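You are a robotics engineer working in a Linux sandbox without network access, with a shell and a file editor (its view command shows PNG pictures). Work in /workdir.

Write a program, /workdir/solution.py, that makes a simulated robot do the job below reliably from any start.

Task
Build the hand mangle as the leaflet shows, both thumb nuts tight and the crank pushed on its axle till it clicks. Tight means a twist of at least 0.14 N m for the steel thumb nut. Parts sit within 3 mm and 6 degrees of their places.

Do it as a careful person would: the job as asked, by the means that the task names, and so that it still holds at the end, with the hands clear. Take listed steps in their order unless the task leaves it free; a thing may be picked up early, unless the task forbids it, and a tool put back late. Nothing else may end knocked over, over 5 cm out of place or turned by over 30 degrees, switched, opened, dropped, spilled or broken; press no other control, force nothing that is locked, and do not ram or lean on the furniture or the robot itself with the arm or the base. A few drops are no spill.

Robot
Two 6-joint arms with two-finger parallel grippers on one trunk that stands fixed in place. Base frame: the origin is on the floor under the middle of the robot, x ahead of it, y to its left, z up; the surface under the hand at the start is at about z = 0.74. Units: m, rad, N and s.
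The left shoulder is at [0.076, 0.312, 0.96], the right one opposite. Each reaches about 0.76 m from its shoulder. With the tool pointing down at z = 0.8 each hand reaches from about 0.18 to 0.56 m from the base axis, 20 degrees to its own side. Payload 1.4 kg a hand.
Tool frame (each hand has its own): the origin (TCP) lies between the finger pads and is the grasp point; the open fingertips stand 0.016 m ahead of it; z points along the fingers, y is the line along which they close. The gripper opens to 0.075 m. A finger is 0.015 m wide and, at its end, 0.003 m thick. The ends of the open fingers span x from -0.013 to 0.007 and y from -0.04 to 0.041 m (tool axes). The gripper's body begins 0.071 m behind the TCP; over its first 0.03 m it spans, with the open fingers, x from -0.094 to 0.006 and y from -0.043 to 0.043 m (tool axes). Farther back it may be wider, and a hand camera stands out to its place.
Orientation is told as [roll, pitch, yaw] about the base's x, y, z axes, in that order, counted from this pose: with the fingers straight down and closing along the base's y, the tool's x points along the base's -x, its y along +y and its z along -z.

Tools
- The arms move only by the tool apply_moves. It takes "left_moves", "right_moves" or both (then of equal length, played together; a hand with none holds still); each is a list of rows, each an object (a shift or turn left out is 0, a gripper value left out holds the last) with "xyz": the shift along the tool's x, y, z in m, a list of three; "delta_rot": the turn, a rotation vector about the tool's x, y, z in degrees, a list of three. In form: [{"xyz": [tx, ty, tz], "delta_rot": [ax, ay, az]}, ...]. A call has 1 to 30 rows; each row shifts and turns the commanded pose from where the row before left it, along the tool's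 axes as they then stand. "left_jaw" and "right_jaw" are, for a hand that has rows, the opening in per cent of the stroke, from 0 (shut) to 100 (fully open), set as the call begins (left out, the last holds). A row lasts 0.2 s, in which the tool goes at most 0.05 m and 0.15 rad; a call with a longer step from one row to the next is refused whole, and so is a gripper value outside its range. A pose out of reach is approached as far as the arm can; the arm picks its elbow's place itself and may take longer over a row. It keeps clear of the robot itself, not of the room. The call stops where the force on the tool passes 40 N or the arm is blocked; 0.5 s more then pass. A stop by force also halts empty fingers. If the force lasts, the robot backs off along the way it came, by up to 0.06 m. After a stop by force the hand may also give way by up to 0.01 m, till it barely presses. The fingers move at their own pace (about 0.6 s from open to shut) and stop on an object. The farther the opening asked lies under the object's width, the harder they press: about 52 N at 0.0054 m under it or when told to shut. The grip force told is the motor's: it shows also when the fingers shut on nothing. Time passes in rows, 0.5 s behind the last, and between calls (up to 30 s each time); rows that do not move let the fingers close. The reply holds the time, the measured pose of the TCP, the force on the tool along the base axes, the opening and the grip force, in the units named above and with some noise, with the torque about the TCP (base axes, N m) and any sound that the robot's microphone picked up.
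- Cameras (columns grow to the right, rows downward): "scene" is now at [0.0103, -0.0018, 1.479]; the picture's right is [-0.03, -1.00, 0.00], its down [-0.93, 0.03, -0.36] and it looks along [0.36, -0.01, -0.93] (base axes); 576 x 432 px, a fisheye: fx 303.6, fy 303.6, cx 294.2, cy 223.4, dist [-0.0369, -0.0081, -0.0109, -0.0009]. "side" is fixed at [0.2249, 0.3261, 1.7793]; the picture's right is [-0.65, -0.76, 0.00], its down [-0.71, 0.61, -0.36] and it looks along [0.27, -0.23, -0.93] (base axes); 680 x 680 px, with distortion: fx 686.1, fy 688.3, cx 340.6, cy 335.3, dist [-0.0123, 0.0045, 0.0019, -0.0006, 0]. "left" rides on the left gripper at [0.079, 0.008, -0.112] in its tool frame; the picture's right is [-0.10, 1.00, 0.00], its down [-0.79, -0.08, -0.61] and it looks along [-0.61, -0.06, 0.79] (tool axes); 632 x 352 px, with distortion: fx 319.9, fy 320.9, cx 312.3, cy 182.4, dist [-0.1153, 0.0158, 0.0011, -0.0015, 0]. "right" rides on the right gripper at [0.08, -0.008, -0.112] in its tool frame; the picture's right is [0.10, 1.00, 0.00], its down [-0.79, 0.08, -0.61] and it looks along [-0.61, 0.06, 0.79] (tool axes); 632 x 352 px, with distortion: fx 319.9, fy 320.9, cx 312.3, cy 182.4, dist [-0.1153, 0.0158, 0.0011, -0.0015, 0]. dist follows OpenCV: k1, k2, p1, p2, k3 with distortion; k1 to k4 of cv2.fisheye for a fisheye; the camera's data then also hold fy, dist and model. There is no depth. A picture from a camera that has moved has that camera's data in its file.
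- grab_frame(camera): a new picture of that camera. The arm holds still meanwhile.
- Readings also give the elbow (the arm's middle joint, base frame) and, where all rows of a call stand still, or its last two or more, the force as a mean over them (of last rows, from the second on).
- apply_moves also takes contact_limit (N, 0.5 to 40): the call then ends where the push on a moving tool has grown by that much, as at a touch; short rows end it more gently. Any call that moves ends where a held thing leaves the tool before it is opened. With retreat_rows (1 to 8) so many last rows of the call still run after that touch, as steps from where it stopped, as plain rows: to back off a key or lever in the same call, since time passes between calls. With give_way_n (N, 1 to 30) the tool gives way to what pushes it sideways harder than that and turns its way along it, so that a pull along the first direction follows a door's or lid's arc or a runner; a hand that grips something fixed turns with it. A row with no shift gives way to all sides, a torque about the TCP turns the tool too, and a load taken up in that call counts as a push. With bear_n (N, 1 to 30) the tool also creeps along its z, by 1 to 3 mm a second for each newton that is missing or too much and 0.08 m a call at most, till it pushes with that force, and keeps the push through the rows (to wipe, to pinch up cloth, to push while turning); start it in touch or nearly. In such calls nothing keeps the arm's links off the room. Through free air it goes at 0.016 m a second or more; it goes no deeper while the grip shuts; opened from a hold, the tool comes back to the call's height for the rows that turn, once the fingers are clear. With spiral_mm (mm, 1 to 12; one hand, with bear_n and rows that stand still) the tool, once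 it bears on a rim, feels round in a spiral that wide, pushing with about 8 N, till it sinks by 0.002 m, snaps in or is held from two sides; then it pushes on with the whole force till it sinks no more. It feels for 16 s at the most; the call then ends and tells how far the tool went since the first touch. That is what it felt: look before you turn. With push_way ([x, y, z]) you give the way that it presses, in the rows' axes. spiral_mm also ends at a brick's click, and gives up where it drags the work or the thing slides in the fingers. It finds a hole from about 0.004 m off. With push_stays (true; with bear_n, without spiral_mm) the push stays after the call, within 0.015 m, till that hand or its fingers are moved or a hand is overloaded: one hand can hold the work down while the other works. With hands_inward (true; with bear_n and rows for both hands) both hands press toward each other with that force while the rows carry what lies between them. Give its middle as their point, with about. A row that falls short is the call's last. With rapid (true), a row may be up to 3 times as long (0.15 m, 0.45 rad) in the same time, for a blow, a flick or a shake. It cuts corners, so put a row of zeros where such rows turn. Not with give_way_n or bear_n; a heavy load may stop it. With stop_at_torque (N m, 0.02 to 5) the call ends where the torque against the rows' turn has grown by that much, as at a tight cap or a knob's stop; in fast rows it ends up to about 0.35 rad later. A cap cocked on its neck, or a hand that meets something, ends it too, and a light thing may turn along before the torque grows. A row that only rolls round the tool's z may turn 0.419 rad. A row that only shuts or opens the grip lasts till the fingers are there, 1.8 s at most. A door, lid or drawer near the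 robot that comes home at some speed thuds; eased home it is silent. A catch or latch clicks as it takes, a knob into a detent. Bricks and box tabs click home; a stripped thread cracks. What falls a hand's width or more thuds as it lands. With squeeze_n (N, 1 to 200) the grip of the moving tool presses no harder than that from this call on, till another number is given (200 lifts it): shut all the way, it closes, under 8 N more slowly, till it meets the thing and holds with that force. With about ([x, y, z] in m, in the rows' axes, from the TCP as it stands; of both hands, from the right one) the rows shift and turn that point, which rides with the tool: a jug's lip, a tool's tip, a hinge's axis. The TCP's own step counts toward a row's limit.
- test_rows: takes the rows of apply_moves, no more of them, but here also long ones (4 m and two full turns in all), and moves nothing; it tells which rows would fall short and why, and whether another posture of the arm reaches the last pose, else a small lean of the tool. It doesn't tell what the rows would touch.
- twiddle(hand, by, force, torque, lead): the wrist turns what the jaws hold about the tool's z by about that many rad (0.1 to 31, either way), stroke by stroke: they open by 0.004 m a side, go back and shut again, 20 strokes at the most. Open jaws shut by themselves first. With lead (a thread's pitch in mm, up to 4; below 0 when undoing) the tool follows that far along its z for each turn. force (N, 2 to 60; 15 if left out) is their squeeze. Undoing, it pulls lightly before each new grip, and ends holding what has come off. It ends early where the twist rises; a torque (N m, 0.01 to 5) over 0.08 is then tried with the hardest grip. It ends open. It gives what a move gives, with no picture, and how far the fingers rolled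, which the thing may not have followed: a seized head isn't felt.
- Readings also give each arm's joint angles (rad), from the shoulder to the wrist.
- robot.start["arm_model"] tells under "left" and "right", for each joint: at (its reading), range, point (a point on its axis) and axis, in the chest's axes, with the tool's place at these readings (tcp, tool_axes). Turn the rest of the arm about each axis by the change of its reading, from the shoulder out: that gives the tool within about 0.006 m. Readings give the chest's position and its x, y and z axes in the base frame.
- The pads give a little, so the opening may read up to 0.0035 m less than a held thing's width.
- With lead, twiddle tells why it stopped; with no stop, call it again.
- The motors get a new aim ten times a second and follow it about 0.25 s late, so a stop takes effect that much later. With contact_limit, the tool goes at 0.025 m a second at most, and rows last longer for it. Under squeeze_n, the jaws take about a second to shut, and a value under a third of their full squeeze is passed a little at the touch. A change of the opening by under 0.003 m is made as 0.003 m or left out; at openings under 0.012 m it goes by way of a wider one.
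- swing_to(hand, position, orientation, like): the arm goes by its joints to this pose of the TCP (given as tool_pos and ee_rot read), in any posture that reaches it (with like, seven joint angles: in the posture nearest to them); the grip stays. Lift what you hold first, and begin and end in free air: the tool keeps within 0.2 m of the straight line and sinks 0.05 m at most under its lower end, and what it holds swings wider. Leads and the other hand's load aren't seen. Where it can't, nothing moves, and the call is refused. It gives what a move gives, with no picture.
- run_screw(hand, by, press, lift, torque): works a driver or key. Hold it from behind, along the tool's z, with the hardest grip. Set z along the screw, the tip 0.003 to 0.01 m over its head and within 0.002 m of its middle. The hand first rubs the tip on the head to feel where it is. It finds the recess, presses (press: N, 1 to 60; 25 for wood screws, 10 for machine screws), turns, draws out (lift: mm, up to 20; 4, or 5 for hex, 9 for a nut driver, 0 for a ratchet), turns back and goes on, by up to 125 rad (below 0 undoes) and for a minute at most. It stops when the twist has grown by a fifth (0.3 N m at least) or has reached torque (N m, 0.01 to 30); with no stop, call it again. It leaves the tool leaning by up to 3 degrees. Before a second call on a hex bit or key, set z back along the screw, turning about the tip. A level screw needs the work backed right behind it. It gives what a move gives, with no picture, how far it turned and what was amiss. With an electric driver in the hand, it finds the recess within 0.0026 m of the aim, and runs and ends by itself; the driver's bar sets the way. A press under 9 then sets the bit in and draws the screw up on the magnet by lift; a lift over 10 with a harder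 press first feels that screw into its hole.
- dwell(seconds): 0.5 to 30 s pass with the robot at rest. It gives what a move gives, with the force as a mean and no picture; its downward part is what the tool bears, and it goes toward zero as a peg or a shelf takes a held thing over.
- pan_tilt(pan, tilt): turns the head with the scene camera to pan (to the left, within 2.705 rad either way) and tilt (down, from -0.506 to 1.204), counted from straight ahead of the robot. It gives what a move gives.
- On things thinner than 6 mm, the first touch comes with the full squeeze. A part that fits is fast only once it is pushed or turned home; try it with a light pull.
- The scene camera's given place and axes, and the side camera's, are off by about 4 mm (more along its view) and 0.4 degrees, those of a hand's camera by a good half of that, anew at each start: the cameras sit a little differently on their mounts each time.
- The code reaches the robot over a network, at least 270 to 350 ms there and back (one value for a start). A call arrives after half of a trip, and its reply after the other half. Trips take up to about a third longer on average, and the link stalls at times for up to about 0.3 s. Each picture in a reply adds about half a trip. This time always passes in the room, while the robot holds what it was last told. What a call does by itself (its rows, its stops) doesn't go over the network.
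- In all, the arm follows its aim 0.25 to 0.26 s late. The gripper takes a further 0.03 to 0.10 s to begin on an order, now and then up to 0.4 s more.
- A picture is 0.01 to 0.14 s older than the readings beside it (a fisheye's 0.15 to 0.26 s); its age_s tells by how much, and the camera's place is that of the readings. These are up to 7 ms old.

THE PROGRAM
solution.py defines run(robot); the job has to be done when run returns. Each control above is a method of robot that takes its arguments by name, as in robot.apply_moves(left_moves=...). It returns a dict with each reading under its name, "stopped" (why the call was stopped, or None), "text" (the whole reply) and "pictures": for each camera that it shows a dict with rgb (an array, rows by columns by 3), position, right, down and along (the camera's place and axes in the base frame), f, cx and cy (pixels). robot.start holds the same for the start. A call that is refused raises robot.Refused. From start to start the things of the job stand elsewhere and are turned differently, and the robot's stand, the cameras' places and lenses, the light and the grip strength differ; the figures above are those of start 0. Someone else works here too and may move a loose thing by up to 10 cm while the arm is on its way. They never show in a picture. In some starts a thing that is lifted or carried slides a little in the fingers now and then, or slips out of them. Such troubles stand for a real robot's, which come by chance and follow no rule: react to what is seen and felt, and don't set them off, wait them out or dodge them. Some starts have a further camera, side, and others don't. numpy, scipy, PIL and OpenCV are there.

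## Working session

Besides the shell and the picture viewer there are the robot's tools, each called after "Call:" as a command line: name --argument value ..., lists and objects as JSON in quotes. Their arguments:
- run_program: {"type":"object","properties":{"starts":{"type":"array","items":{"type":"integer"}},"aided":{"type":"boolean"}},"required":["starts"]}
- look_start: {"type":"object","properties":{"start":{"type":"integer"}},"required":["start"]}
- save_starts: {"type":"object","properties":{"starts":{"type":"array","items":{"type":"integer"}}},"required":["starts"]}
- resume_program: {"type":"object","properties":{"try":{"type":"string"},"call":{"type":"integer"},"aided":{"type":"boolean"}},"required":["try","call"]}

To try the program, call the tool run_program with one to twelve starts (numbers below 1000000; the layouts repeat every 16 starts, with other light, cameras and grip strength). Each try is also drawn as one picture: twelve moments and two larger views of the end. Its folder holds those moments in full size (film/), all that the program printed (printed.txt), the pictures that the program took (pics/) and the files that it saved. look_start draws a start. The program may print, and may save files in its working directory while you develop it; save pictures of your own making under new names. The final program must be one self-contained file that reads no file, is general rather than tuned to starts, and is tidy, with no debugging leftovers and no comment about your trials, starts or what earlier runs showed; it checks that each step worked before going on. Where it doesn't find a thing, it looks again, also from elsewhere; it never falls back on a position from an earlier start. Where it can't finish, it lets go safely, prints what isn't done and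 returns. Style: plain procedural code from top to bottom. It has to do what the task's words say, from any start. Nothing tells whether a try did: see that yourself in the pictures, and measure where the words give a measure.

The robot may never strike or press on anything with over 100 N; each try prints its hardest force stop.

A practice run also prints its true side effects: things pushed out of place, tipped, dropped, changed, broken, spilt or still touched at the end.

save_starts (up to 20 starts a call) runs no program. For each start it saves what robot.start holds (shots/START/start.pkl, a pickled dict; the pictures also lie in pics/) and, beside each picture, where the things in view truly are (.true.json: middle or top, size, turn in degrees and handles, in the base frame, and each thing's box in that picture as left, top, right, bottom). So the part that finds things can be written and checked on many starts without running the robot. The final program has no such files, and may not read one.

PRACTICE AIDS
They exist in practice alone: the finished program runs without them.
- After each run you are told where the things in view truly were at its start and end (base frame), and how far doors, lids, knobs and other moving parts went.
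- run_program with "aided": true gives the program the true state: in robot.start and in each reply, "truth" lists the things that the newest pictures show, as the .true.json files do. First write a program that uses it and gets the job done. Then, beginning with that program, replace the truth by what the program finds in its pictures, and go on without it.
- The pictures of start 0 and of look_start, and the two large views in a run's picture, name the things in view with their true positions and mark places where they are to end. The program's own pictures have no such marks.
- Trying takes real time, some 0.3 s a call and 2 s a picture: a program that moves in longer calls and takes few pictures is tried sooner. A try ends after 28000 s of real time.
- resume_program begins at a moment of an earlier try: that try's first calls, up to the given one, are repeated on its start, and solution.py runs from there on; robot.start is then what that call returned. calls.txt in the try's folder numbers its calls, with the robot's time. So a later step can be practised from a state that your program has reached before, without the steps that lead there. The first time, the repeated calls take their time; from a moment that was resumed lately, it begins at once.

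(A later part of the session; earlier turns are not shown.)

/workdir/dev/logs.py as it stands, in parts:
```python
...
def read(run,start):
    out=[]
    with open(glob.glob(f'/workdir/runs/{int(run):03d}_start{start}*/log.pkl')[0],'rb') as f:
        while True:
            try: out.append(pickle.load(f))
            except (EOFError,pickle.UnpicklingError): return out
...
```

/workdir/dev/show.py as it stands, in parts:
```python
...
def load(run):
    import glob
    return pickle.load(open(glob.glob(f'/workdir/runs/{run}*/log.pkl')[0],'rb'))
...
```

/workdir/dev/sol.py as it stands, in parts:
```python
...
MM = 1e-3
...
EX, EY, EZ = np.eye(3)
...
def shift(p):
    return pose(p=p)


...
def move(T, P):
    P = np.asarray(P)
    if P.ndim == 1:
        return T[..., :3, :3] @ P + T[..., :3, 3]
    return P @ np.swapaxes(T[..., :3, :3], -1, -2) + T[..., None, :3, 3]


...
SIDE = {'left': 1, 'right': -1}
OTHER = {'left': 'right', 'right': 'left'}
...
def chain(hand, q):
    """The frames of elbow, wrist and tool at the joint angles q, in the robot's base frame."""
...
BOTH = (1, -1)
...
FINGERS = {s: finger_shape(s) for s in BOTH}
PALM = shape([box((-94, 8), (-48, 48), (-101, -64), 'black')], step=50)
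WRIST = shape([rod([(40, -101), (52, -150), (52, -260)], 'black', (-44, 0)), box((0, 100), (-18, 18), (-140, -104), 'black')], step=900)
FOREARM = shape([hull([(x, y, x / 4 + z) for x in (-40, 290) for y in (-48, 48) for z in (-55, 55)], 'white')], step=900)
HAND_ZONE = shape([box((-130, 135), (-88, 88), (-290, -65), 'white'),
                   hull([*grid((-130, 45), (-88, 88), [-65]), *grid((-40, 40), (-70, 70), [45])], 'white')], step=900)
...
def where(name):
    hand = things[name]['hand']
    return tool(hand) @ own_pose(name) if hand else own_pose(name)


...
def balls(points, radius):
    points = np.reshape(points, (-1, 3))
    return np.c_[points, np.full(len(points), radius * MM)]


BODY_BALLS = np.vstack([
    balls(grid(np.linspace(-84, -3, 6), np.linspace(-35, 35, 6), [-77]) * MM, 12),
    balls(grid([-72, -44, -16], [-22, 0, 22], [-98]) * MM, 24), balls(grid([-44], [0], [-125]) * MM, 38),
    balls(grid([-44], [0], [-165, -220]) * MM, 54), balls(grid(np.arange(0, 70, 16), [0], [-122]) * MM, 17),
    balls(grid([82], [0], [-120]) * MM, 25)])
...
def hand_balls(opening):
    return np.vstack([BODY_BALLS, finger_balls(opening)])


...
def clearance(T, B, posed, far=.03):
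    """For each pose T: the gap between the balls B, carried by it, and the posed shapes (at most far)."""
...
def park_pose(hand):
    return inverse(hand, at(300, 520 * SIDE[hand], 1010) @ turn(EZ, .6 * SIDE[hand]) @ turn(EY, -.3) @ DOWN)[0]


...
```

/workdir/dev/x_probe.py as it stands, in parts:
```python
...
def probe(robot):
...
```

```bash
cd /workdir && cat dev/harness.py dev/mock.py dev/t_mock.py dev/t_c.py dev/s.sh dev/mkresume.py
```

```text
# ================= dev harness (never in the final program)
import pickle, copy, time as _time, os, json, traceback
np.set_printoptions(precision=1, suppress=True, linewidth=200)
TimeUp = type('TimeUp', (Exception,), {})
DEV = dict(began=_time.time(), minutes=85, calls=0, time=0, log=None, truth=None)


def _state():
    return dict(world=world, things=things, arms=arms)


def record(kind, **data):
    if DEV['log'] is None:
        DEV['log'] = open('log.pkl', 'wb')
    pickle.dump(dict(kind=kind, call=DEV['calls'], time=DEV['time'], **data), DEV['log'])
    DEV['log'].flush()


class Spy:
    def __init__(self, robot):
        self.robot, self.start, self.Refused = robot, robot.start, robot.Refused
        record('start', reply=robot.start)

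    def __getattr__(self, name):
        def call(**k):
            if _time.time() - DEV['began'] > DEV['minutes'] * 60:
                say('OUT OF TIME')
                raise TimeUp()
            r = getattr(self.robot, name)(**k)
            DEV['calls'] += 1
            DEV['time'] = r.get('time', DEV['time'])
            if name == 'grab_frame':
                DEV['truth'] = r.get('truth')
                for t in DEV['truth'] or []:
                    if t['name'] == 'pressure bar' and abs(t['centre'][2] - .766) < .0015 and 'bar' in things and not things['bar']['hand'] and not DEV.get('bar_moved'):
                        DEV['board'] = shift(t['centre']) @ turn(EZ, ((t['yaw'] + 180) % 180 - 90) * DEG) @ at(190, 10, -15)
            DEV['bar_moved'] = DEV.get('bar_moved') or 'bar' in things and things['bar']['hand']
            if name == 'grab_frame':
                record('picture', reply=r, state=_state(), camera=k['camera'])
            else:
                record('move', name=name, reply=r, aims={h: a['aim'] for h, a in arms.items()},
                       options={a: b for a, b in k.items() if not a.endswith('_moves')},
                       rows={a: b for a, b in k.items() if a.endswith('_moves')})
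            if r.get('heard'):
                say('HEARD', r['heard'])
            if name == 'twiddle':
                say('twiddle', [l for l in r['text'].split('\n') if not l.startswith(('left', 'right', 'chest', 'head', 'time'))], r[k['hand'] + '_tool_pos'], r[k['hand'] + '_torque'])
            if r.get('stopped'):
                say('STOPPED', name, r['stopped'])
            return r
        return call


def say(*a):
    print(f"[{DEV['calls']} {DEV['time']:.0f}s]", *a, file=open("say.txt", "a"))


TRUE_NAMES = dict(pan='drip pan', frame='side frame', lower_bearing='lower bearing', upper_bearing='upper bearing', buffer='rubber buffer',
                  lower_roller='lower roller', upper_roller='upper roller', bar='pressure bar', apron='feed apron', nut='steel thumb nut', crank='mangle crank')


def true_of(name):
    """the nearest true thing of that kind, in the board's frame"""
    T = DEV['truth'] or []
    if 'board' not in DEV or name not in things:
        return None
    c = [(move(inv(DEV['board']), np.array(t['centre'])), t) for t in T if t['name'] == TRUE_NAMES.get(KINDS[name])]
    if not c:
        return None
    p, t = min(c, key=lambda o: np.linalg.norm(o[0] - middle(name)))
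    return f"true {p * 1e3} yaw {t['yaw']} tilt {t['tilt']} est-true {(middle(name) - p) * 1e3}"


def _watch(name, after):
    inner = globals()[name]

    def outer(*a, **k):
        try:
            r = inner(*a, **k)
        except Stopped as e:
            if not getattr(e, 'said', False):
                say('Stopped in', name, e)
                e.said = True
            raise
        try:
            after(r, *a, **k)
        except Exception as e:
            say('watch failed', name, repr(e))
        return r
    globals()[name] = outer


def _lateral(name, step, plan):
    T = seating(name, step, plan)
    m = miss(plan['hand'], T, leading_points(name, T))
    return m.mean(0) * 1e3, round(np.linalg.norm(np.cross(m, way_in(KINDS[name])), axis=1).max() * 1e3, 1)


def _lean(T):
    return round(np.degrees(np.arccos(-T[2, 2])))


_watch('find', lambda r, robot, name: say('find', name, r, r and middle(name) * 1e3, true_of(name)))
_watch('direct_plan', lambda p, name, step, later=None: say('PLAN', step, name, p['hand'], 'score %.2f' % p['score'], 'w %.0f' % (p['width'] * 1e3), 'drop', p['drop'], 'lean', _lean(own_pose(name) @ p['take']), _lean(p['goal'])))
_watch('staging_plan', lambda p, name, step, later=None: say('STAGE', name, middle(name) * 1e3, 'up', own_pose(name)[2, :3], p and (p['hand'], float(round(p['score'], 1)), p['rest'][:3, 3] * 1e3, p['rest'][2, :3], _lean(own_pose(name) @ p['take']), _lean(p['goal']))))
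_watch('come_to', lambda r, robot, hand, name, plan: r or say(' come_to failed', name, name in things and middle(name) * 1e3))
_watch('pick', lambda r, robot, name, plan: say(' pick', r, 'o %.1f' % (arms[plan['hand']]['opening'] * 1e3)))
_watch('lay_down', lambda r, robot, name, plan: say(' laid', name in things and middle(name) * 1e3, true_of(name)))
_watch('retrace', lambda r, pics, name, sigma, least=.15, rating=0: r[1] > least and say(' retrace', name, np.array(r) * 10))
_watch('vantage', lambda r, hand, name, *a: say(' vantage', hand, '%.1f' % r[0]))
_watch('check_grip', lambda r, robot, name, eyes: r or say(' grip looks wrong', true_of(name)))
_watch('line_up', lambda r, robot, name, step, plan, nudge: say(' lined', nudge * 1e3, *_lateral(name, step, plan), [round(float(p['matches'].get(name, (0, 0))[0]), 2) for p in album[-2:]], true_of(name)))
_watch('sink', lambda r, robot, name, step, plan, end: say(' sink %.1f' % (r * 1e3), *_lateral(name, step, plan)))
_watch('release', lambda r, robot, name, step, plan: say(' RELEASE', name, r, r and round(displacement(name) * 1e3, 1), true_of(name)))
_watch('drag_board', lambda r, robot, goal, tol: say('DRAG', r, board_error(goal) * 1e3, untwist(inv(stand())) * 1e3, DEV.get('board', np.eye(4))[:3, 3] * 1e3))
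_watch('haul', lambda r, robot, grips, step, forces: say(' haul', np.array(list(forces.values())), *[miss(h, grips[h], PINCH_AT * EZ) * 1e3 for h in SIDE], untwist(inv(stand()))[[0, 1, 5]] * 1e3, [_lean(tool(h)) for h in SIDE]))
_watch('sits', lambda r, robot, name, eyes, sigma: r or say(' does not sit', name, round(displacement(name) * 1e3, 1), middle(name) * 1e3, true_of(name)))
_watch('make_room', lambda r, robot, side: say(' room', side, true_of('upper_roller')))
_watch('poke', lambda T, robot, hand, point, way, force: say(' poke', hand, miss(hand, T, TIP) * 1e3, T[:3, 2] * 10))
_watch('play_together', lambda r, robot, paths: 'crank' in built_in() and not DEV.get('homing') and say(' push', *[np.r_[move(tool(h), TIP) * 1e3, r[h + '_contact_force']] for h in SIDE]))
_watch('press_crank', lambda r, robot: say('PRESS', r))
_watch('wind', lambda r, robot, hand, centre, sense: say(' wind', sense, 'roll %.2f' % arms[hand]['q'][5], (middle(held(hand)) - centre) * 1e3))
_watch('tighten', lambda r, robot, name: say('TIGHTEN', name, r, true_of(name), true_of('bar')))
_watch('try_step', lambda *a: None)
_watch('gather', lambda *a: None)
_watch('free_hands', lambda *a: say('freed'))


RESUME = None


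def mark(what, **data):
    import resource
    say('MARK', what, data.get('step', ''), 'real %.0f cpu %.0f MB %.0f' % (_time.time() - DEV['began'], _time.process_time(), resource.getrusage(0).ru_maxrss / 1024))
    record('mark', state=_state(), what=what, dev={k: DEV[k] for k in ('board', 'bar_moved') if k in DEV}, **data)


def resume():
    for k, v in RESUME['state'].items():
        globals()[k].clear()
        globals()[k].update(v)
    DEV.update(RESUME['dev'], calls=RESUME['call'])
    return RESUME
"""a stand-in robot whose world is the belief itself: arms follow with the usual lag, pictures are drawn from the shapes"""
import pickle,numpy as np,cv2,sys
from scipy.spatial.transform import Rotation
PAINT=dict(brown=(120,95,70),wood=(190,160,105),red=(190,60,45),brass=(150,105,30),black=(35,35,35),steel=(150,155,150),grey=(125,130,125),cream=(235,235,205),blue=(50,85,150),green=(45,85,55),white=(230,230,230))
class Mock:
    class Refused(Exception): pass
    def __init__(s,S,start):
        s.S=S;s.start=pickle.load(open(f'/workdir/shots/{start}/start.pkl','rb'));s.T={h:S.read_tool(s.start,h) for h in S.SIDE}
        s.q={h:S.inverse(h,s.T[h])[0] for h in S.SIDE};s.o={h:.075 for h in S.SIDE};s.t=0;s.width=0;s.heard=None;s.pics=0
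    def reply(s):
        S=s.S;r=dict(stopped=None,time=s.t,text='',heard=s.heard);s.heard=None
        for h in s.T:
            T=S.forward(h,s.q[h]);r[h+'_tool_pos']=T[:3,3];r[h+'_ee_rot']=Rotation.from_matrix((T@S.DOWN)[:3,:3]).as_euler('xyz');r[h+'_opening']=s.o[h]
            r[h+'_contact_force']=r[h+'_torque']=[0,0,0]
        return r
    def follow(s,h):
        S=s.S;a=S.inverse(h,s.T[h])[0];a=a-S.burden(h,a)
        s.q[h]=np.clip(s.q[h],a+S.SAG-S.DRAG,a+S.SAG+S.DRAG)
    def apply_moves(s,**k):
        S=s.S
        for h in S.SIDE:
            assert len(k.get(h+'_moves',[]))<=30
            for row in k.get(h+'_moves',[]):
                x=np.r_[row['xyz'],np.radians(row['delta_rot'])];assert np.linalg.norm(x[:3])<=.05 and np.linalg.norm(x[3:])<=.15,x
                s.T[h]=s.T[h]@S.twist(x);s.follow(h)
            if h+'_jaw' in k: s.o[h]=max(k[h+'_jaw']*.00075,s.width*('squeeze_n' in k))
        s.t+=.9+.2*max(len(k.get(h+'_moves',[])) for h in S.SIDE);return s.reply()
    def swing_to(s,hand,position,orientation,like):
        s.T[hand]=s.S.pose(Rotation.from_euler('xyz',orientation).as_matrix(),position)@s.S.DOWN;s.follow(hand);s.t+=1.5;return s.reply()
    def twiddle(s,hand,**k):
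        s.t+=40;s.o[hand]=.032;return dict(s.reply(),stopped='twist')
    def pan_tilt(s,**k): return s.reply()
    def dwell(s,**k): return s.reply()
    def grab_frame(s,camera):
        S=s.S;s.t+=.5;s.pics+=1
        if camera=='scene': return s.start
        pic=S.imagined(camera,S.tool(camera));pic['opening']=s.o[camera];pic['view']=pic['view']@S.twist(S.world['X'][S.SLOT[camera,'eye']])
        a=np.full((704,1264,3),PAINT['wood'],np.uint8);faces=[]
        for name,(body,M) in S.bodies(pic).items():
            for n,c in enumerate(body['pieces']):
                F=S.move(M,c['faces'].reshape(-1,3)).reshape(-1,3,3)
                if F[...,2].min()<.01 and not(name=='board' and n==0): continue
                N=S.unit(np.cross(F[:,1]-F[:,0],F[:,2]-F[:,0]));N*=np.sign(((F[:,0]-S.move(M,c['mid']))*N).sum(1))[:,None]
                for f,nn in zip(F,N):
                    if nn@f[0]<0: faces.append((9 if name=='board' and n==0 else 8 if name=='base' and n==0 else np.linalg.norm(S.move(M,c['mid']))*.5+.5*np.linalg.norm(f.mean(0)),f,np.array(PAINT[c['colour']])*(.75+.25*nn@pic['up']+.1*nn[0])))
        for d,f,col in sorted(faces,key=lambda x:-x[0]):
            parts=[f]
            for _ in range(4 if d>=8 else 0): parts=[np.array(t) for p in parts for m in [(p+np.roll(p,1,0))/2] for t in ([p[0],m[0],m[1]],[p[1],m[1],m[2]],[p[2],m[2],m[0]],m)]
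            for p in parts:
                if p[:,2].min()>.01 and np.abs(p[:,:2]/p[:,2:]).max()<2.5: cv2.fillConvexPoly(a,np.int32((S.project(pic,p)*2+.5)*16),col.tolist(),cv2.LINE_8,4)
        R=S.forward(camera,s.q[camera])@S.arms[camera]['eye']
        return dict(pictures={camera:dict(s.start['pictures'][camera],rgb=cv2.resize(a,(632,352),interpolation=cv2.INTER_AREA),position=R[:3,3],right=R[:3,0],down=R[:3,1],along=R[:3,2])})
def lay_out(S,start):
    """the belief as after a perfect survey"""
    import logs
    L,o=logs.layout(start);S.world['stand']=S.inv(S.shift(o));S.forget('stand',S.spread(.5,1));S.put('base',S.at(),S.spread(.01,.01))
    for n,T in S.JIG_PLACES.items(): S.put(n,T,S.spread(1,5)*S.ON_FLAT)
    for kind,p,yaw,tilt in L:
        n=[n for n in S.KINDS if S.KINDS[n]==kind and n not in S.things]
        if not n: continue
        R=S.turn(S.EZ,np.radians(yaw+90*('bearing' in kind or kind in('pan','apron'))))@S.turn(S.EY,np.radians(tilt))
        S.put(n[0],S.shift(p)@R@S.shift(-S.SHAPES[kind]['mid']),S.spread(1,5)*S.ON_FLAT)
"""runs solution.py on the mock robot"""
import sys,os,time,importlib.util,mock
os.makedirs('/tmp/mock'+sys.argv[1],exist_ok=True);os.chdir('/tmp/mock'+sys.argv[1]);os.system('rm -f say.txt log.pkl')
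spec=importlib.util.spec_from_file_location('S','/workdir/solution.py');S=importlib.util.module_from_spec(spec);spec.loader.exec_module(S)
start=int(sys.argv[1]);robot=mock.Mock(S,start);S.DEV['mock']=True
def find_board(r):
    mock.lay_out(S,start);return True
S.find_board=find_board;S.record=lambda *a,**k:None
for f in ('pick',):
    inner=S.pick
    def pick(r,name,plan): robot.width=plan['width'];return inner(r,name,plan)
    S.pick=pick
plan_=S.handle_plan
def handle_plan(*a):
    p=plan_(*a);robot.width=p['width'];return p
S.handle_plan=handle_plan
t=time.time();S.run(robot);print(start,'robot',round(robot.t),'cpu',round(time.time()-t),'pics',robot.pics,len(S.built_in()))
import pickle,re,numpy as np,sol
from sol import *
np.set_printoptions(precision=2,suppress=True,linewidth=200)
D=[]
for s in (0,1,7,13):
    for r in pickle.load(open(f'../runs/016_start{s}/probe.pkl','rb')):
        m=re.search(r'\(row (\d+): ([^;]*); short by ([0-9.]+) m and ([0-9.]+)',r['text']);h=r['hand']
        first=int(m[1])-1 if m else 6
        for i,T in enumerate(r['poses'][:min(first+1,6)]):
            why='' if i<first else 'body' if 'body' in m[2] else 'arm' if 'other' in m[2] else 'joint'
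            if why!='joint': D.append(dict(hand=h,T=T,q=inverse(h,T)[0],qo=r['q'][OTHER[h]],why=why,short=float(m[3]) if why else 0,row=i,prev=r['poses'][i-1] if i else forward(h,r['q'][h])))
pickle.dump(D,open('probe.pkl','wb'))
if __name__=='__main__':
    for d in D:
        d['gap']=clearance(d['T'],hand_balls(.075),[(TRUNK,at())],.15)*1e3
    bins=[-200,-20,0,10,20,30,40,50,60,80,100,149,200]
    for w in ('','body'):
        print(w or 'ok',np.histogram([d['gap'] for d in D if d['why']==w and (d['row']%2 or not w)],bins)[0])
    print(bins)
    for d in [d for d in D if d['why']=='body' and d['gap']>35 and d['row']%2][:25]: print(d['hand'][0],d['q'],(d['T'][:3,3]*1e3).round(),d['short'],round(d['gap']))
#!/bin/bash
# s.sh run start [from-call]
grep -v -E "haul|vantage|MARK|retrace|\] find .* True" /workdir/runs/$1_start$2/say.txt | awk -v a=${3:-0} '{n=substr($1,2)+0; if (n>=a) print}' | sed -E 's/np\.float64//g; s/array//g; s/ +/ /g; s/\[ /[/g; s/ \]/]/g' | sed -E "s/ \(the readings.*|; the commanded.*//; s/est-true/e/; s/lined \[0. 0. 0.\]/lined/" | uniq -f2 | cut -c1-200
"""mkresume.py run start [call]: lists the marks of a run, or writes dev/resume.py holding the state of the mark at that call"""
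import sys,pickle,base64,zlib,logs
L=[r for r in logs.read(sys.argv[1],sys.argv[2]) if r['kind']=='mark']
if len(sys.argv)<4:
    print([(r['call'],r['what'],r.get('step')) for r in L])
else:
    r=[r for r in L if r['call']==int(sys.argv[3])][-1]
    open('resume.py','w').write("\nimport base64, zlib\nRESUME = pickle.loads(zlib.decompress(base64.b64decode(%r)))\n"%base64.b64encode(zlib.compress(pickle.dumps(r))))
    print(r['call'],r['what'],r.get('step'))
```

```bash
cd /workdir && grep -n "^def \|^    \"\"\"" src/d_seeing.py src/d_spotting.py | cut -d: -f3- | cut -c1-170; sed -n '/^def discover/,$p' src/d_spotting.py
```

```text
def project(pic, P):
    """Points in the camera's frame to pixels."""
def in_picture(pic, P, border=3):
def sample(image, uv):
def camera(pic, X=None):
def camera_on(pic, carrier, X):
    """The camera's pose on the board (carrier None) or in a hand's tool."""
def carrier_of(pic, name):
def bodies(pic, X=None):
    """All that a picture may show: name -> (shape, pose in the camera's frame)."""
def hidden(P, posed):
    """Which points (camera's frame) lie behind one of the posed shapes."""
def facing_edges(body, eye):
    """The edge points that face an eye (shape's frame)."""
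def edge_weight(E, eye):
    """An outline counts for more than an edge between two faces in view."""
def lit(upward):
    """Glossy steel stands out where it faces up; elsewhere it mirrors what it lies on."""
def visible_edges(pic, posed, names):
def edge_geometry(pic, body, M, i):
    """For edge points: pixel, normal in the picture, how a twist of the shape moves them along it, and weight."""
def find_edges(pic, uv, normal, reach):
    """The offset along the normal to the likeliest edge within reach pixels, and how sure it is."""
def edge_terms(pic, body, M, i, reach):
def edge_evidence(terms, x, reach):
    """Robust normal equations of edge terms at the twist x, and the share of the edges that is matched."""
def insight(pic, name):
    """How much a picture can tell about a thing's twist."""
def camera_slopes(pic, carrier, X):
    """How the camera's twist on a carrier depends on the state."""
def fit_all(pic, X, names, reaches):
    """One iterated update of the filter, begun at X. Returns state, information and (match, amount) per thing."""
def edge_maps(pic):
    """For eight directions: how clearly each pixel is on an edge that runs that way (up to 127)."""
def widened(pic, size):
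    """The edge maps made size pixels lenient, with clutter counting against them and an empty border."""
def support(maps, bins, uv, weights=None):
    """The mean of the maps at the pixels, between -1 and 1."""
def direction_bins(normal):
def peaks(score, places, apart, count):
    """The indices of the best scores whose places lie apart."""
def likely_views(pic, names, doubt, count):
    """Twists of the camera, drawn from its doubt and bred toward those under which the shapes' edges are found."""
def agreement(matches, names, caution=10):
    """How well, and on how many edges, the named shapes agree with a picture."""
def update(pic, names, guides, search=0):
    """Fits the filter to a picture. With search, it first tries so many views for the shapes named as guides.
def take_picture(robot, name):
def digest(pic, search=0):
    """Learns from a picture, searching more widely if it does not show what was expected."""
def evenly(weights, count):
def template(kind):
    """For each bearing: points on the shape's visible edges, on its main colour and just around it, with directions."""
def tint(pic, colour):
    """How likely each pixel is to have that colour rather than the board's or the table's."""
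def ground_spots(pic):
    """Every other pixel, where its ray meets the work's level, how far off, and whether a part could lie there."""
def unclaimed(pic, colour, but, lying=True):
    """Two maps of a colour's tint where no known shape accounts for it; the second also leaves out the table's."""
def posed_template(pic, kind, M):
    """For poses M in the camera's frame: the template's points, its edges' directions and the points' weights."""
def likeness(pic, kind, M, colours, width):
    """For poses M in the camera's frame: how well edges are found, and the colour within and around the shape."""
def ground_gaps(P):
    """The height of points over table, board or base."""
def settled(kind, T, eye, points):
    """The poses T moved along the line of sight until they rest on the ground."""
def wobble(kind, T):
    """How far a pose is from resting on points all round its middle (m)."""
def usual_foot(kind):
def usualness(kind, T, flat):
def scattered(pic, kind, colours, count, rng):
    """Resting poses drawn where the picture has the shape's colour, and which of them lie flat."""
def scene_of(pic, name, lying=True):
    """A picture made ready for the search for one thing."""
def bred(scene, T, freedom, rng, resting):
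    """Breeds poses, each free along the axes it is given in, toward those that look like the picture."""
def fit_one(scenes, T, sigma):
    """Fits one thing to pictures from the guess T. Returns pose, match and amount."""
def judged(scenes, T, sigma):
    """Fits a thing from the guess T. Returns the pose, a rating (about 1 if it is there) and that rating's weight."""
def spot(scene):
    """The likeliest resting places of a thing in a picture: (rating, pose, spread, bonus for a likely pose)."""
def discover(name, pictures):
    """Takes a thing to lie where the pictures speak for it most, if anywhere. Returns the weight of their word."""
def retrace(pictures, name, sigma, least_weight=.15, least_rating=.55):
    """Searches round a thing's believed pose for a better one, if enough of it is in view.
def confirm(pictures, name, sigma):
    """How well pictures show a thing, and on how many edges; if not well, after a search round its pose."""
def choose(pictures, name, alternatives):
    """Takes a thing to be turned by that one of the alternatives which the pictures show best."""
def loose():
def shrink(pic):
    """Drops a picture's maps that are quickly made again."""
def look(robot, hand):
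    """Takes a picture with a hand and learns from it. A loose thing that is not where it was is sought, or forgotten."""
def discover(name, pictures):
    """Takes a thing to lie where the pictures speak for it most, if anywhere. Returns the weight of their word."""
    kind, options = KINDS[name], []
    things.pop(name, None)
    scenes = [scene_of(pic, name) for pic in pictures]
    for pic, scene in zip(pictures, scenes):
        if name not in pic:
            pic[name] = spot(scene)
            shrink(pic)
        options += [option for option in pic[name] if option[0] > -.05]
    others = [(ROOM, table())] + [(shape_of(other), own_pose(other)) for other, thing in things.items() if not thing['hand']]
    options = [option for option in options if clearance(option[1], balls(SKIN[kind], 0), others, .001) > -.004 and
               move(inv(table()) @ option[1], SHAPES[kind]['mid'])[0] > TABLE_X * MM]
    if not options:
        return 0
    places = np.array([np.r_[move(T, SHAPES[kind]['mid']) * 50, T[:3, 2], np.abs(T[:3, 0])] for rating, T, sigma, bonus in options])
    votes = []
    for i in peaks(np.array([option[0] for option in options]), places, .12, 10):
        rating, T, sigma, bonus = options[i]
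        fits = [judged([scene], T, sigma / 2) for scene in scenes]
        misses = sum(missed == kind and np.linalg.norm(place - move(T, SHAPES[kind]['mid'])) < .02 for missed, place in world['misses'])
        votes.append((sum((rating + bonus - .7) * weight for fit, rating, weight in fits) - .3 * misses, T, sigma))
    vote, T, sigma = max(votes, key=lambda option: option[0])
    if vote > .05:
        put(name, T, sigma)
    return vote


def retrace(pictures, name, sigma, least_weight=.15, least_rating=.55):
    """Searches round a thing's believed pose for a better one, if enough of it is in view.
    Returns its rating and that rating's weight."""
    thing, T, rng = things[name], own_pose(name), np.random.default_rng(0)
    scenes = [scene_of(pic, name, False) for pic in pictures]
    rating, weight = judged(scenes, T, spread(.3, 3))[1:]
    if weight < least_weight:
        return rating, weight
    trials = about(move(T, shape_of(name)['mid']), twist(rng.normal(size=(5000, 6)) * sigma)) @ T
    freedom = np.tile(sigma / np.repeat([sigma[:3].max(), sigma[3:].max()], 3), (len(trials), 1))
    fits = [judged(scenes, guess, sigma / 3) for scene in scenes for guess in bred(scene, trials, freedom, rng, False)[0][:4]]
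    fit = max(fits, key=lambda fit: fit[1] - (fit[2] < .6 * weight))
    if fit[1] > max(rating + .08, least_rating) and fit[2] > .6 * weight:
        T, rating, weight = fit
        put(name, T, sigma / 5, thing['hand'], thing['seat'])
    return rating, weight


def confirm(pictures, name, sigma):
    """How well pictures show a thing, and on how many edges; if not well, after a search round its pose."""
    before = things[name]
    if any(match < .6 and amount > 5 for match, amount in (pic['matches'].get(name, (0, 0)) for pic in pictures)):
        retrace(pictures, name, sigma)
    if things[name] is not before:
        for pic in pictures:
            digest(pic)
    return agreement({k: pic['matches'].get(name, (0, 0)) for k, pic in enumerate(pictures)}, range(len(pictures)), 0)


def choose(pictures, name, alternatives):
    """Takes a thing to be turned by that one of the alternatives which the pictures show best."""
    scenes, thing = [scene_of(pic, name, False) for pic in pictures], things[name]
    fits = [judged(scenes, T, spread(1.5, 40)) for T in own_pose(name) @ alternatives]
    put(name, max(fits, key=lambda fit: (fit[1] - .4) * fit[2])[0], spread(1, 20), thing['hand'], thing['seat'])


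def loose():
    return [name for name, thing in things.items() if not thing['hand'] and thing['seat'] is None and name != 'base']


def shrink(pic):
    """Drops a picture's maps that are quickly made again."""
    for key in [key for key in pic if key[0] == 'wide']:
        del pic[key]


def look(robot, hand):
    """Takes a picture with a hand and learns from it. A loose thing that is not where it was is sought, or forgotten."""
    pic = digest(take_picture(robot, hand))
    if pic['sound']:
        album[:] = album[-13:] + [pic]
        for name in loose():
            match, amount = pic['matches'].get(name, (1, 0))
            if match < .45 and amount > 12:
                rating, weight = retrace([pic], name, spread(4, 4 / shape_of(name)['radius']) * ON_FLAT, .35, .72)
                if rating < .65 and weight > .5:
                    album[:], T = [pic], own_pose(name)
                    if discover(name, album) < .2:
                        put(name, T, spread(2, 2 / shape_of(name)['radius']) * ON_FLAT)
                        if rating < .45:
                            del things[name]
    shrink(pic)
    return pic
```

```bash
cd /workdir && ./mk >/dev/null; cat dev/x_probe.py | head -80; cd dev; cat > t_c2.py <<'E'
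import pickle,numpy as np,sol
from sol import *
import matplotlib; matplotlib.use('Agg')
E
python3 -c "import matplotlib" ; python3 - <<'E'
import pickle,numpy as np
D=pickle.load(open('/workdir/dev/probe.pkl','rb'))
from collections import Counter
print(Counter((d['why'],d['row']) for d in D))
print(np.percentile([d['short'] for d in D if d['why']=='body'],[5,25,50,75,95]))
print(np.percentile([d['short'] for d in D if d['why']=='arm'],[5,25,50,75,95]))
E
```

```text
def run(robot):
    try:
        probe(Spy(robot))
    except Exception:
        say(traceback.format_exc())


def probe(robot):
    begin(robot.start)
    rng = np.random.default_rng(int(abs(robot.start['left_tool_pos'][0] * 1e4 + robot.start['right_tool_pos'][1] * 1e5)))
    play(robot, {hand: between([arm['q'], raised(arm['q'], .1), park_pose(hand)], np.r_[.5, np.linspace(1, 2, 14), 2, 2])
                 for hand, arm in arms.items()})
    out = []

    def ask(hand, poses):
        T, rows = forward(hand, arms[hand]['aim']), []
        for goal in poses:
            x = untwist(inv(T) @ goal)
            rows.append(dict(xyz=x[:3].tolist(), delta_rot=(x[3:] / DEG).tolist()))
            T = goal
        try:
            text = robot.robot.test_rows(**{hand + '_moves': rows})['text']
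        except robot.Refused as e:
            text = 'REFUSED ' + str(e)
        DEV['calls'] += 1
        out.append(dict(hand=hand, poses=np.array(poses), text=text, q={h: a['aim'].copy() for h, a in arms.items()}, o={h: a['opening'] for h, a in arms.items()}))

    def sample(hand, low, high):
        while True:
            p = rng.uniform(low, high) * [1, SIDE[hand], 1]
            lean = rng.normal(size=2) * .5
            T = at(*p) @ spin(np.r_[lean, 0]) @ turn(EZ, rng.uniform(-np.pi, np.pi)) @ DOWN
            if inverse(hand, T)[1] > .08:
                return T

    def rounds(hand, low, high, back, seconds):
        began = _time.time()
        while _time.time() - began < seconds:
            poses = []
            while len(poses) < 6:
                T = sample(hand, low, high)
                S = shift(back * [1, SIDE[hand], 1]) @ T
                if inverse(hand, S)[1] > .05:
                    poses += [S, T]
            ask(hand, poses + [poses[-2]])

    for hand in SIDE:
        rounds(hand, [150, -220, 755], [380, 450, 900], np.array([.13, 0, .05]), 50)
    find_board(robot)
    for hand in SIDE:
        for k in range(2):
            T = sample(OTHER[hand], [380, 60, 985], [440, 130, 1010])
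            q = inverse(OTHER[hand], T)[0]
            glide(robot, OTHER[hand], paced(OTHER[hand], [arms[OTHER[hand]]['q'], raised(q, .15), q]))
            rounds(hand, [250, -120, 850], [480, 120, 1050], np.array([0, .16, 0]), 25)
            glide(robot, OTHER[hand], paced(OTHER[hand], [q, raised(q, .15), park_pose(OTHER[hand])]))
    pickle.dump(out, open('probe.pkl', 'wb'))
    say('probed', len(out))
    survey(robot)
    for name in ('buffer_1', 'buffer_2'):
        find(robot, name)
    name = max(('buffer_1', 'buffer_2'), key=lambda n: -abs(middle(n)[0] + .15) if n in things else -9)
    G, width, dislike = grasps('buffer')
    hand = 'left' if middle(name)[1] > 0 else 'right'
    score, take = pick_table(hand, name)
    j = (score - dislike - .2 * strain(hand, take)).argmax()
    if come_to(robot, hand, name, dict(take=inv(own_pose(name)) @ take[j], width=width[j])):
        for k in (dict(squeeze_n=3), dict(squeeze_n=5), dict(squeeze_n=7), dict(squeeze_n=9)):
            r = set_jaws(robot, hand, 0, 8, **k)
            r2 = note(robot.dwell(seconds=1.5))
            say(k, r[hand + '_opening'], r[hand + '_gripper_force'], r2[hand + '_opening'], r2[hand + '_gripper_force'], r['time'])
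            robot.grab_frame(camera=hand)
            set_jaws(robot, hand, .03, 3)
        for o in (.019, .018, .017):
            r = set_jaws(robot, hand, o, 4, squeeze_n=200)
            say(o, r[hand + '_opening'], r[hand + '_gripper_force'])
            set_jaws(robot, hand, .03, 3)
Counter({('', 0): 1597, ('', 1): 1096, ('', 2): 965, ('', 3): 685, ('', 4): 618, ('', 5): 450, ('body', 1): 274, ('arm', 1): 227, ('body', 3): 171, ('arm', 3): 109, ('body', 5): 103, ('arm', 5): 65, ('arm', 2): 33, ('body', 2): 19, ('arm', 0): 16, ('arm', 4): 12, ('body', 4): 9, ('body', 0): 8})
[0.007 0.021 0.039 0.065 0.123]
[0.01    0.032   0.0575  0.102   0.15295]Traceback (most recent call last):
  File "<string>", line 1, in <module>
    import matplotlib
ModuleNotFoundError: No module named 'matplotlib'
```

```bash
cd /workdir/dev && cat > t_c2.py <<'E'
import pickle,numpy as np,sol
from sol import *
from scipy.optimize import minimize
np.set_printoptions(precision=1,suppress=True,linewidth=200)
D=[d for d in pickle.load(open('probe.pkl','rb')) if d['why'] in ('','body')]
T=np.array([d['T'] for d in D]);y=np.array([d['why']=='body' for d in D]);sg=np.array([SIDE[d['hand']] for d in D])
B=hand_balls(.075)
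B=np.vstack([B[:len(BODY_BALLS)],B[len(BODY_BALLS)::6]])
P=move(T,B[:,:3])/MM;P[...,1]*=sg[:,None];r=B[:,3]/MM
def boxd(P,lo,hi):
    d=np.maximum(np.array(lo)-P,P-np.array(hi))
    return np.linalg.norm(np.maximum(d,0),axis=-1)+np.minimum(d.max(-1),0)
near=(P[...,0]-r).min(1)<260
P,y,T,sg=P[near],y[near],T[near],sg[near];D=[d for d,n in zip(D,near) if n]
print(near.sum(),y.sum())
def gap(p):
    g=[boxd(P,(-300,-p[1],p[2]),(p[0],p[1],p[3])),boxd(P,(-300,-p[5],0),(p[4],p[5],1600)),boxd(P,(-100,300-p[7],p[8]),(p[6],300+p[7],1010))]
    return (np.min(g,0)-r).min(1)
def loss(p):
    g=gap(p);return np.logaddexp(0,np.where(y,g,-g)/4).clip(0,6).mean()
for p0 in ([155,375,820,890,70,80,125,55,890],[160,200,780,890,100,100,125,55,850]):
    o=minimize(loss,p0,method='Powell',options=dict(maxfev=500,xtol=.5,ftol=1e-3));p=o.x;g=gap(p)
    print(p,o.fun);bins=[-200,-40,-20,-10,0,10,20,30,40,60,200]
    print(bins,np.histogram(g[y],bins)[0],np.histogram(g[~y],bins)[0],sep='\n')
for i in np.flatnonzero(y&(g>10))[:15]: 
    k=(P[i,:,0]-r).argmin();print('fail',g[i].round(),T[i,:3,3]*1e3*[1,sg[i],1],D[i]['q']*10,P[i,k],B[k]*1e3,D[i]['short'])
for i in np.flatnonzero(~y&(g<-20))[:15]: 
    k=(P[i,:,0]-r).argmin();print('ok',g[i].round(),T[i,:3,3]*1e3*[1,sg[i],1],D[i]['q']*10,P[i,k],B[k]*1e3)
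E
time python3 t_c2.py
```

```text
4076 574
[ 160.8  429.1  797.   854.5 -119.6   80.   103.6   36.7  848. ] 0.070986346263509
[-200, -40, -20, -10, 0, 10, 20, 30, 40, 60, 200]
[ 71 218 120 109  38   7   1   2   1   7]
[   0    1   11   29  113  178  158  180  338 2422]
[160.4 429.1 793.  854.4 -94.6 100.  103.3  35.  845.6] 0.07092393789455637
[-200, -40, -20, -10, 0, 10, 20, 30, 40, 60, 200]
[ 72 216 118 111  38   8   1   2   1   7]
[   0    1   11   27  108  177  160  182  331 2429]
fail 134.0 [299.7 106.5 926.5] [ 5.8  5.  14.7 14.7 16.3 11. ] [ 253.9   41.3 1048. ] [  82.    0. -120.   25.] 0.39
fail 17.0 [ 304.6 -161.5  834.5] [ 13.2   9.8  11.5   8.9  21.  -17.4] [ 154.8 -172.7 1001.1] [ -44.    0. -220.   54.] 0.095
fail 12.0 [251.9 248.5 896.2] [-3.6 -1.3 24.9  7.7  7.2 -3.2] [140.6 321.5 954.7] [  82.    0. -120.   25.] 0.01
fail 19.0 [321.  165.4 808.3] [ 9.6  4.2 24.4 -0.1 24.7 -2.9] [176.2  58.9 942.5] [ -44.    0. -220.   54.] 0.029
fail 61.0 [373.4 412.6 899.4] [-6.5 -1.1 25.6 -1.5  9.4  0.5] [ 212.9  456.2 1050. ] [ -44.    0. -220.   54.] 0.263
fail 38.0 [254.1 114.4 881.1] [ 8.  -4.6 27.3  2.6 18.9 15.6] [ 146.6  186.  1064.6] [ -44.    0. -220.   54.] 0.071
fail 25.0 [261.2 205.9 888.2] [ 1.7 -5.6 27.   4.1 13.2  4.4] [131.1 223.8 950.5] [  82.    0. -120.   25.] 0.075
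fail 13.0 [266.7 149.  800.8] [  4.7  -0.8  28.8  -1.5  10.7 -16.4] [205.1 255.3 988.5] [ -44.    0. -220.   54.] 0.013
fail 96.0 [ 289.9 -142.1  838.7] [ 9.3  9.3 10.9 10.8 13.5 16.9] [ 249.8 -177.5  973.8] [  82.    0. -120.   25.] 0.44
fail 13.0 [254.9 243.9 874.8] [-5.3 -1.8 28.   5.1  8.  13.5] [ 167.8  406.9 1002. ] [ -44.    0. -220.   54.] 0.006
fail 103.0 [411.4 397.8 829.8] [-6.9  8.9 16.2 10.3  3.  -9.3] [283.2 466.  823.6] [  82.    0. -120.   25.] 0.223
fail 11.0 [287.2 -52.  850. ] [ 12.7   5.   19.1   5.1  20.2 -16.8] [ 145.7  -50.4 1024.1] [ -44.    0. -220.   54.] 0.003
fail 10.0 [ 306.8 -169.3  817.2] [12.5 10.8  9.2  8.4 22.1  3. ] [ 188.3 -194.2 1006.1] [ -44.    0. -220.   54.] 0.506
fail 53.0 [301.  410.3 844.1] [-8.6  5.2 20.1 10.8 11.2 13.8] [213.  482.5 879.3] [-84.  35. -77.  12.] 0.245
fail 13.0 [273.6 322.4 805.2] [-5.2 -0.8 28.1  2.2 13.1 15.5] [ 189.6  389.8 1002. ] [ -44.    0. -220.   54.] 0.003
ok -21.0 [299.9 267.9 757.9] [-5.1  7.  28.7 -8.6  7.7 10.4] [180.1 412.1 881.2] [ -44.    0. -220.   54.]
real	1m47.389s
user	1m34.887s
sys	0m5.469s
```

```bash
cd /workdir/dev && cat > t_c3.py <<'E'
import pickle,numpy as np,sol
from sol import *
np.set_printoptions(precision=1,suppress=True,linewidth=200)
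D=[d for d in pickle.load(open('probe.pkl','rb')) if d['why'] in ('','arm') and np.abs(d['qo']-park_pose(OTHER[d['hand']])).max()>.2]
y=np.array([d['why']=='arm' for d in D]);print(len(D),y.sum())
def zone(h,q): 
    e,w,T=chain(h,q);return [(HAND_ZONE,T),(FOREARM,e)]
def body(h,q):
    e,w,T=chain(h,q);return [(PALM,T),(WRIST,T),(FOREARM,e)]+[(FINGERS[s],T@shift(EY*s*.0375)) for s in BOTH]
FB=balls(np.array([(x,0,x/4) for x in np.linspace(0,245,8)])*MM,50)
bins=[-200,-20,0,10,20,30,40,60,80,100,200];print(bins)
for f in (zone,body):
    g=np.array([clearance(d['T'],hand_balls(.075),f(OTHER[d['hand']],d['qo']),.15) for d in D])*1e3
    g2=np.array([clearance(chain(d['hand'],d['q'])[0],FB,f(OTHER[d['hand']],d['qo']),.15) for d in D])*1e3
    for gg in (g,np.minimum(g,g2)):
        print(np.histogram(gg[y],bins)[0],np.histogram(gg[~y],bins)[0])
    sh=np.array([d['short'] for d in D])
    if f is body:
        for i in np.flatnonzero(y&(np.minimum(g,g2)>50))[:12]: print(D[i]['hand'][0],D[i]['row'],D[i]['q']*10,D[i]['qo']*10,g[i].round(),g2[i].round(),sh[i])
E
time python3 t_c3.py
```

```text
2987 462
[-200, -20, 0, 10, 20, 30, 40, 60, 80, 100, 200]
[407  20   4   4   4   6   5   5   2   5] [455 285 144 164 129 138 264 224 171 551]
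[407  20   5   5   5   4   5   5   2   4] [468 285 142 167 125 136 274 223 163 542]
[273 108  18  17  12   3   6   6   7  12] [ 40 170 140 122 146 148 302 275 258 924]
[276 108  17  16  11   3   6   6   7  12] [ 40 175 147 124 140 151 296 272 257 923]
l 2 [11.4 -2.7 22.8  7.8 25.1 -7.2] [ 5.7  1.5 16.7  6.3 17.1  2.9] 112.0 150.0 0.136
l 2 [ 3.3  4.  15.9 10.  13.3  8.9] [ 5.7  1.5 16.7  6.3 17.1  2.9] 95.0 150.0 0.121
l 2 [12.5 -0.6 19.  10.8 23.7  0.4] [ 5.7  1.5 16.7  6.3 17.1  2.9] 82.0 141.0 0.134
r 4 [-0.3  8.3 16.7 14.   8.   0.2] [ 2.   5.7 14.2 12.   6.4 12.4] 150.0 150.0 0.302
r 2 [ 0.9  2.9 19.5  7.3  9.8 10.8] [ 5.2  5.  11.3 12.6 15.4 -4.2] 120.0 150.0 0.13
r 4 [ 3.6  4.9 15.4 10.7 13.8 -1.2] [ 5.2  5.  11.3 12.6 15.4 -4.2] 68.0 94.0 0.259
l 2 [  6.8   0.4  21.8   8.5  18.4 -15.2] [  5.8   4.3  12.1  13.9  14.6 -12.6] 108.0 138.0 0.162
l 4 [ 2.5  4.7 19.4 13.  11.  13.1] [  5.8   4.3  12.1  13.9  14.6 -12.6] 106.0 150.0 0.128
l 4 [ 6.6  3.2 19.8  7.5 14.8  7.9] [  5.8   4.3  12.1  13.9  14.6 -12.6] 66.0 83.0 0.038
l 2 [ 11.3   1.9  24.9   3.2  22.5 -19.3] [  5.8   4.3  12.1  13.9  14.6 -12.6] 87.0 110.0 0.098
r 4 [ 3.9  4.1 16.7  8.2 20.8  7.3] [ 2.3  1.2 22.5 -3.6  6.4  5.1] 103.0 138.0 0.161
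r 2 [ 1.9  2.7 18.6  8.  12.6  4.3] [ 8.9  3.2 16.2  7.1 23.3 -5.6] 81.0 131.0 0.193
real	0m8.082s
user	0m8.050s
sys	0m0.120s
```

```bash
cd /workdir
for s in 2 12; do grep MARK runs/015_start$s/say.txt | sed 's/MARK//' | tr '\n' ';'; echo; done; ls runs | grep 015; nproc; free -m | head -2
```

```text
015_start0
015_start1
015_start10
015_start2
015_start3
015_start4
015_start5
015_start6
015_start7
015_start8
015_start9
2
               total        used        free      shared  buff/cache   available
Mem:            3984         363        3501          13         359        3621grep: runs/015_start12/say.txt: No such file or directory
```

```bash
cd /workdir && for s in 8 9 10; do grep MARK runs/015_start$s/say.txt | sed 's/MARK//;s/ MB.*//' | tr '\n' ';'; echo; echo; done; cd dev; python3 - <<'E'
import logs,numpy as np
from collections import Counter
for s in (8,9):
    L=list(logs.read('015',s));t=0;C=Counter();N=Counter()
    for r in L:
        if r['kind']=='move':
            n=max([len(v) for v in r['rows'].values()] or [0]);dt=r['time']-t;t=r['time']
            k=r['name']
            C[k+'rows']+=n*.2;C[k+'other']+=dt-n*.2;N[k]+=1
        if r['kind']=='picture': N['pic']+=1
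    print(s,t,{k:round(v) for k,v in C.items()},dict(N))
E
```

```text
[177 455s]  drag 0 real 830 cpu 91;[217 535s]  step 0 real 1118 cpu 93;[263 646s]  step 1 real 1266 cpu 102;[267 651s]  step 12 real 1280 cpu 102;[271 657s]  step 13 real 1294 cpu 102;[275 663s]  step 14 real 1308 cpu 102;[275 663s]  step 14 real 1308 cpu 102;[279 669s]  step 15 real 1324 cpu 102;[283 675s]  end  real 1338 cpu 102;



[214 580s]  drag 0 real 881 cpu 118;[250 659s]  step 0 real 1185 cpu 119;[323 833s]  step 1 real 1408 cpu 135;[374 945s]  step 2 real 1561 cpu 139;[410 1029s]  step 3 real 1692 cpu 143;[433 1084s]  step 4 real 1765 cpu 146;[482 1190s]  step 5 real 1931 cpu 150;[525 1280s]  step 6 real 2084 cpu 155;[562 1361s]  step 7 real 2196 cpu 158;[804 1889s]  step 8 real 2942 cpu 192;[861 2008s]  step 9 real 3115 cpu 197;[950 2229s]  step 10 real 3403 cpu 218;[974 2286s]  step 11 real 3494 cpu 221;[1029 2388s]  step 12 real 3593 cpu 225;[1051 2430s]  step 13 real 3623 cpu 226;[1089 2498s]  step 14 real 3676 cpu 229;[1089 2498s]  step 14 real 3676 cpu 229;[1093 2504s]  step 15 real 3686 cpu 232;[1245 2950s]  home 99 real 4206 cpu 297;[1278 3028s]  home 99 real 4451 cpu 297;[1318 3114s]  end  real 4702 cpu 299;

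8 674.6 {'apply_movesrows': 341, 'apply_movesother': 296, 'pan_tiltrows': 0, 'pan_tiltother': 2, 'dwellrows': 0, 'dwellother': 35, 'swing_torows': 0, 'swing_toother': 1} {'apply_moves': 194, 'pan_tilt': 1, 'dwell': 24, 'pic': 63, 'swing_to': 1}
9 556.4 {'apply_movesrows': 175, 'apply_movesother': 201, 'pan_tiltrows': 0, 'pan_tiltother': 1, 'dwellrows': 0, 'dwellother': 178, 'swing_torows': 0, 'swing_toother': 1} {'apply_moves': 167, 'pan_tilt': 1, 'dwell': 115, 'pic': 21, 'swing_to': 1}
```

```bash
cd /workdir && grep -h -A12 "PLAN 14" runs/015_start*/say.txt | grep -v "vantage\|retrace" | cut -c1-170 | head -30; echo; dev/s.sh 015 2 | grep -v "push\|poke\|pick True" | cut -c1-190 | grep -i -A3 "STAGE nut" | head -40; cat dev/t_s.py
```

```text
[1093 2504s] PLAN 14 apron left score -5.27 w 40 drop 0.0 lean 59 36
[1093 2504s] STAGE apron [ -75.  -320.3   14. ] up [ 1.  -0.   0.3] None
[1093 2504s] PLAN 14 apron left score -5.27 w 40 drop 0.0 lean 59 36
[1093 2504s] STAGE apron [ -75.  -320.3   14. ] up [ 1.  -0.   0.3] None
[1093 2504s] PLAN 14 apron left score -5.27 w 40 drop 0.0 lean 59 36
[1093 2504s] STAGE apron [ -75.  -320.3   14. ] up [ 1.  -0.   0.3] None
[1093 2504s] PLAN 14 apron left score -5.27 w 40 drop 0.0 lean 59 36
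[1093 2504s] STAGE apron [ -75.  -320.3   14. ] up [ 1.  -0.   0.3] None
[1093 2504s] GAVE UP 14
[1093 2504s] MARK step 15 real 3686 cpu 232 MB 336
[1093 2504s] PLAN 15 crank right score 1.10 w 7 drop 0.008 lean 30 0
[1102 2534s]  pick True o 7.4
[1124 2585s]  lined [0. 0. 0.] [  1.1 -26.5  -0.7] 1.3 [0.59, 0.67] true [ -27.  -173.9  112. ] yaw 174.0 tilt 91 est-true [1.6 0.3 0.2]
[1126 2590s]  sink 0.9 [-0.4 -8.9 -0.5] 0.6
--
[1034 2273s] PLAN 14 apron right score 1.12 w 40 drop 0.0 lean 29 29
[1042 2294s]  pick True o 38.5
[1051 2315s]  lined [0. 0. 0.] [ 0.  -0.1 20.3] 0.1 [0.64, 0.62] true [-55.4   1.1  70. ] yaw 83.0 tilt 0 est-true [0.8 0.6 0.2]
[1053 2320s]  sink 0.1 [-0.4  0.   0.1] 0.5
[1058 2325s]  RELEASE apron True 0.9 true [-55.4   1.1  50. ] yaw 83.0 tilt 0 est-true [ 0.1  0.5 -0.6]
[1058 2325s] MARK step 15 real 4223 cpu 137 MB 274
[1058 2325s] PLAN 15 crank right score 1.07 w 7 drop 0.008 lean 20 50
[1065 2348s]  pick True o 7.3
[1077 2374s]  lined [0. 0. 0.] [  0.4 -27.8   0.1] 0.4 [0.64, 0.72] true [ -31.1 -173.3   83. ] yaw 173.0 tilt 90 est-true [ 0.8 -0.   0.2]
[1079 2379s]  sink -0.9 [ 0.1 -7.1 -0.2] 0.2
--
[838 2024s] PLAN 14 apron left score 1.18 w 40 drop 0.0 lean 20 20
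[846 2051s]  pick True o 39.8
[855 2069s]  lined [0. 0. 0.] [-0.1  0.6 18.3] 0.8 [0.67, 0.62] true [-55.3   0.1  68. ] yaw 84.0 tilt 0 est-true [0.2 0.6 0.2]
[857 2074s]  sink -0.1 [-0.2 -0.  -0.1] 0.2

[111 294s] STAGE nut_2 [-266.9 -278.1 2.1] up [0.8 -0.6 -0.2] ('right', 4.7, ([-195.8, -273.4, 12.]), ([-1., 0., 0.]), 6, 10)
[126 330s] laid [-199.7 -266.7 12.] true [-200. -267. 13.] yaw 27.0 tilt 90 e [0.3 0.3 -1.]
[126 330s] STAGE nut_2 [-199.7 -266.7 12.] up [-1. -0. -0.] ('right', 4.8, ([-195.8, -273.4, 12.]), ([-1., 0., 0.]), 10, 10)
[140 356s] laid [-199.7 -265.1 12.] true [-199. -264. 13.] yaw 30.0 tilt 90 e [-0.7 -1.1 -1.]
[140 356s] STAGE nut_2 [-199.7 -265.1 12.] up [-1. -0. -0.] ('right', 4.8, ([-195.8, -273.4, 12.]), ([-1., 0., 0.]), 10, 10)
[154 382s] laid [-200.6 -265.8 12.] true [-201. -266. 13.] yaw 29.0 tilt 90 e [0.4 0.2 -1.]
[154 382s] STAGE nut_2 [-200.6 -265.8 12.] up [-1. -0. 0.] ('right', 4.8, ([-195.8, -273.4, 12.]), ([-1., 0., 0.]), 10, 10)
[169 412s] laid [-195.8 -262.9 12.] true [-196. -262. 13.] yaw 30.0 tilt 90 e [0.2 -0.9 -1.]
[169 412s] STAGE nut_2 [-195.8 -262.9 12.] up [-1. -0. -0.] ('right', 4.8, ([-195.8, -273.4, 12.]), ([-1., 0., 0.]), 9, 10)
[183 438s] laid [-199.6 -265.1 12.] true [-199. -265. 13.] yaw 30.0 tilt 90 e [-0.6 -0.1 -1.]
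[183 438s] STAGE buffer_2 [-59.2 -384.5 8.] up [-0. 0. 1.] ('right', 6.5, ([-40., -170., 0.]), ([0., 0., 1.]), 20, 20)
[192 463s] Stopped in lay_down out of reach
from t_h import *
setup(6);later=stand()@inv(WORK)
put('apron',at(-104,-170)@turn(EZ,1),spread(1,1))
name='nut_1'
for yaw in (0,.5,1,1.57,2.5,3.5,4.5,5.5):
  put(name,at(-200,-330,12)@turn(EZ,yaw)@turn(EY,np.pi/2)@at(z=-8),spread(1,1))
  for k in range(3):
    t=time.time();p=staging_plan(name,13,later)
    print(yaw,k,'%.2f'%p['score'],p['rest'][:3,3]*1e3,p['rest'][2,:3],p['take'][:3,2],p['goal'][:3,2])
    put(name,p['rest'],spread(1,1))
    if p['rest'][2,2]>.9:break
```

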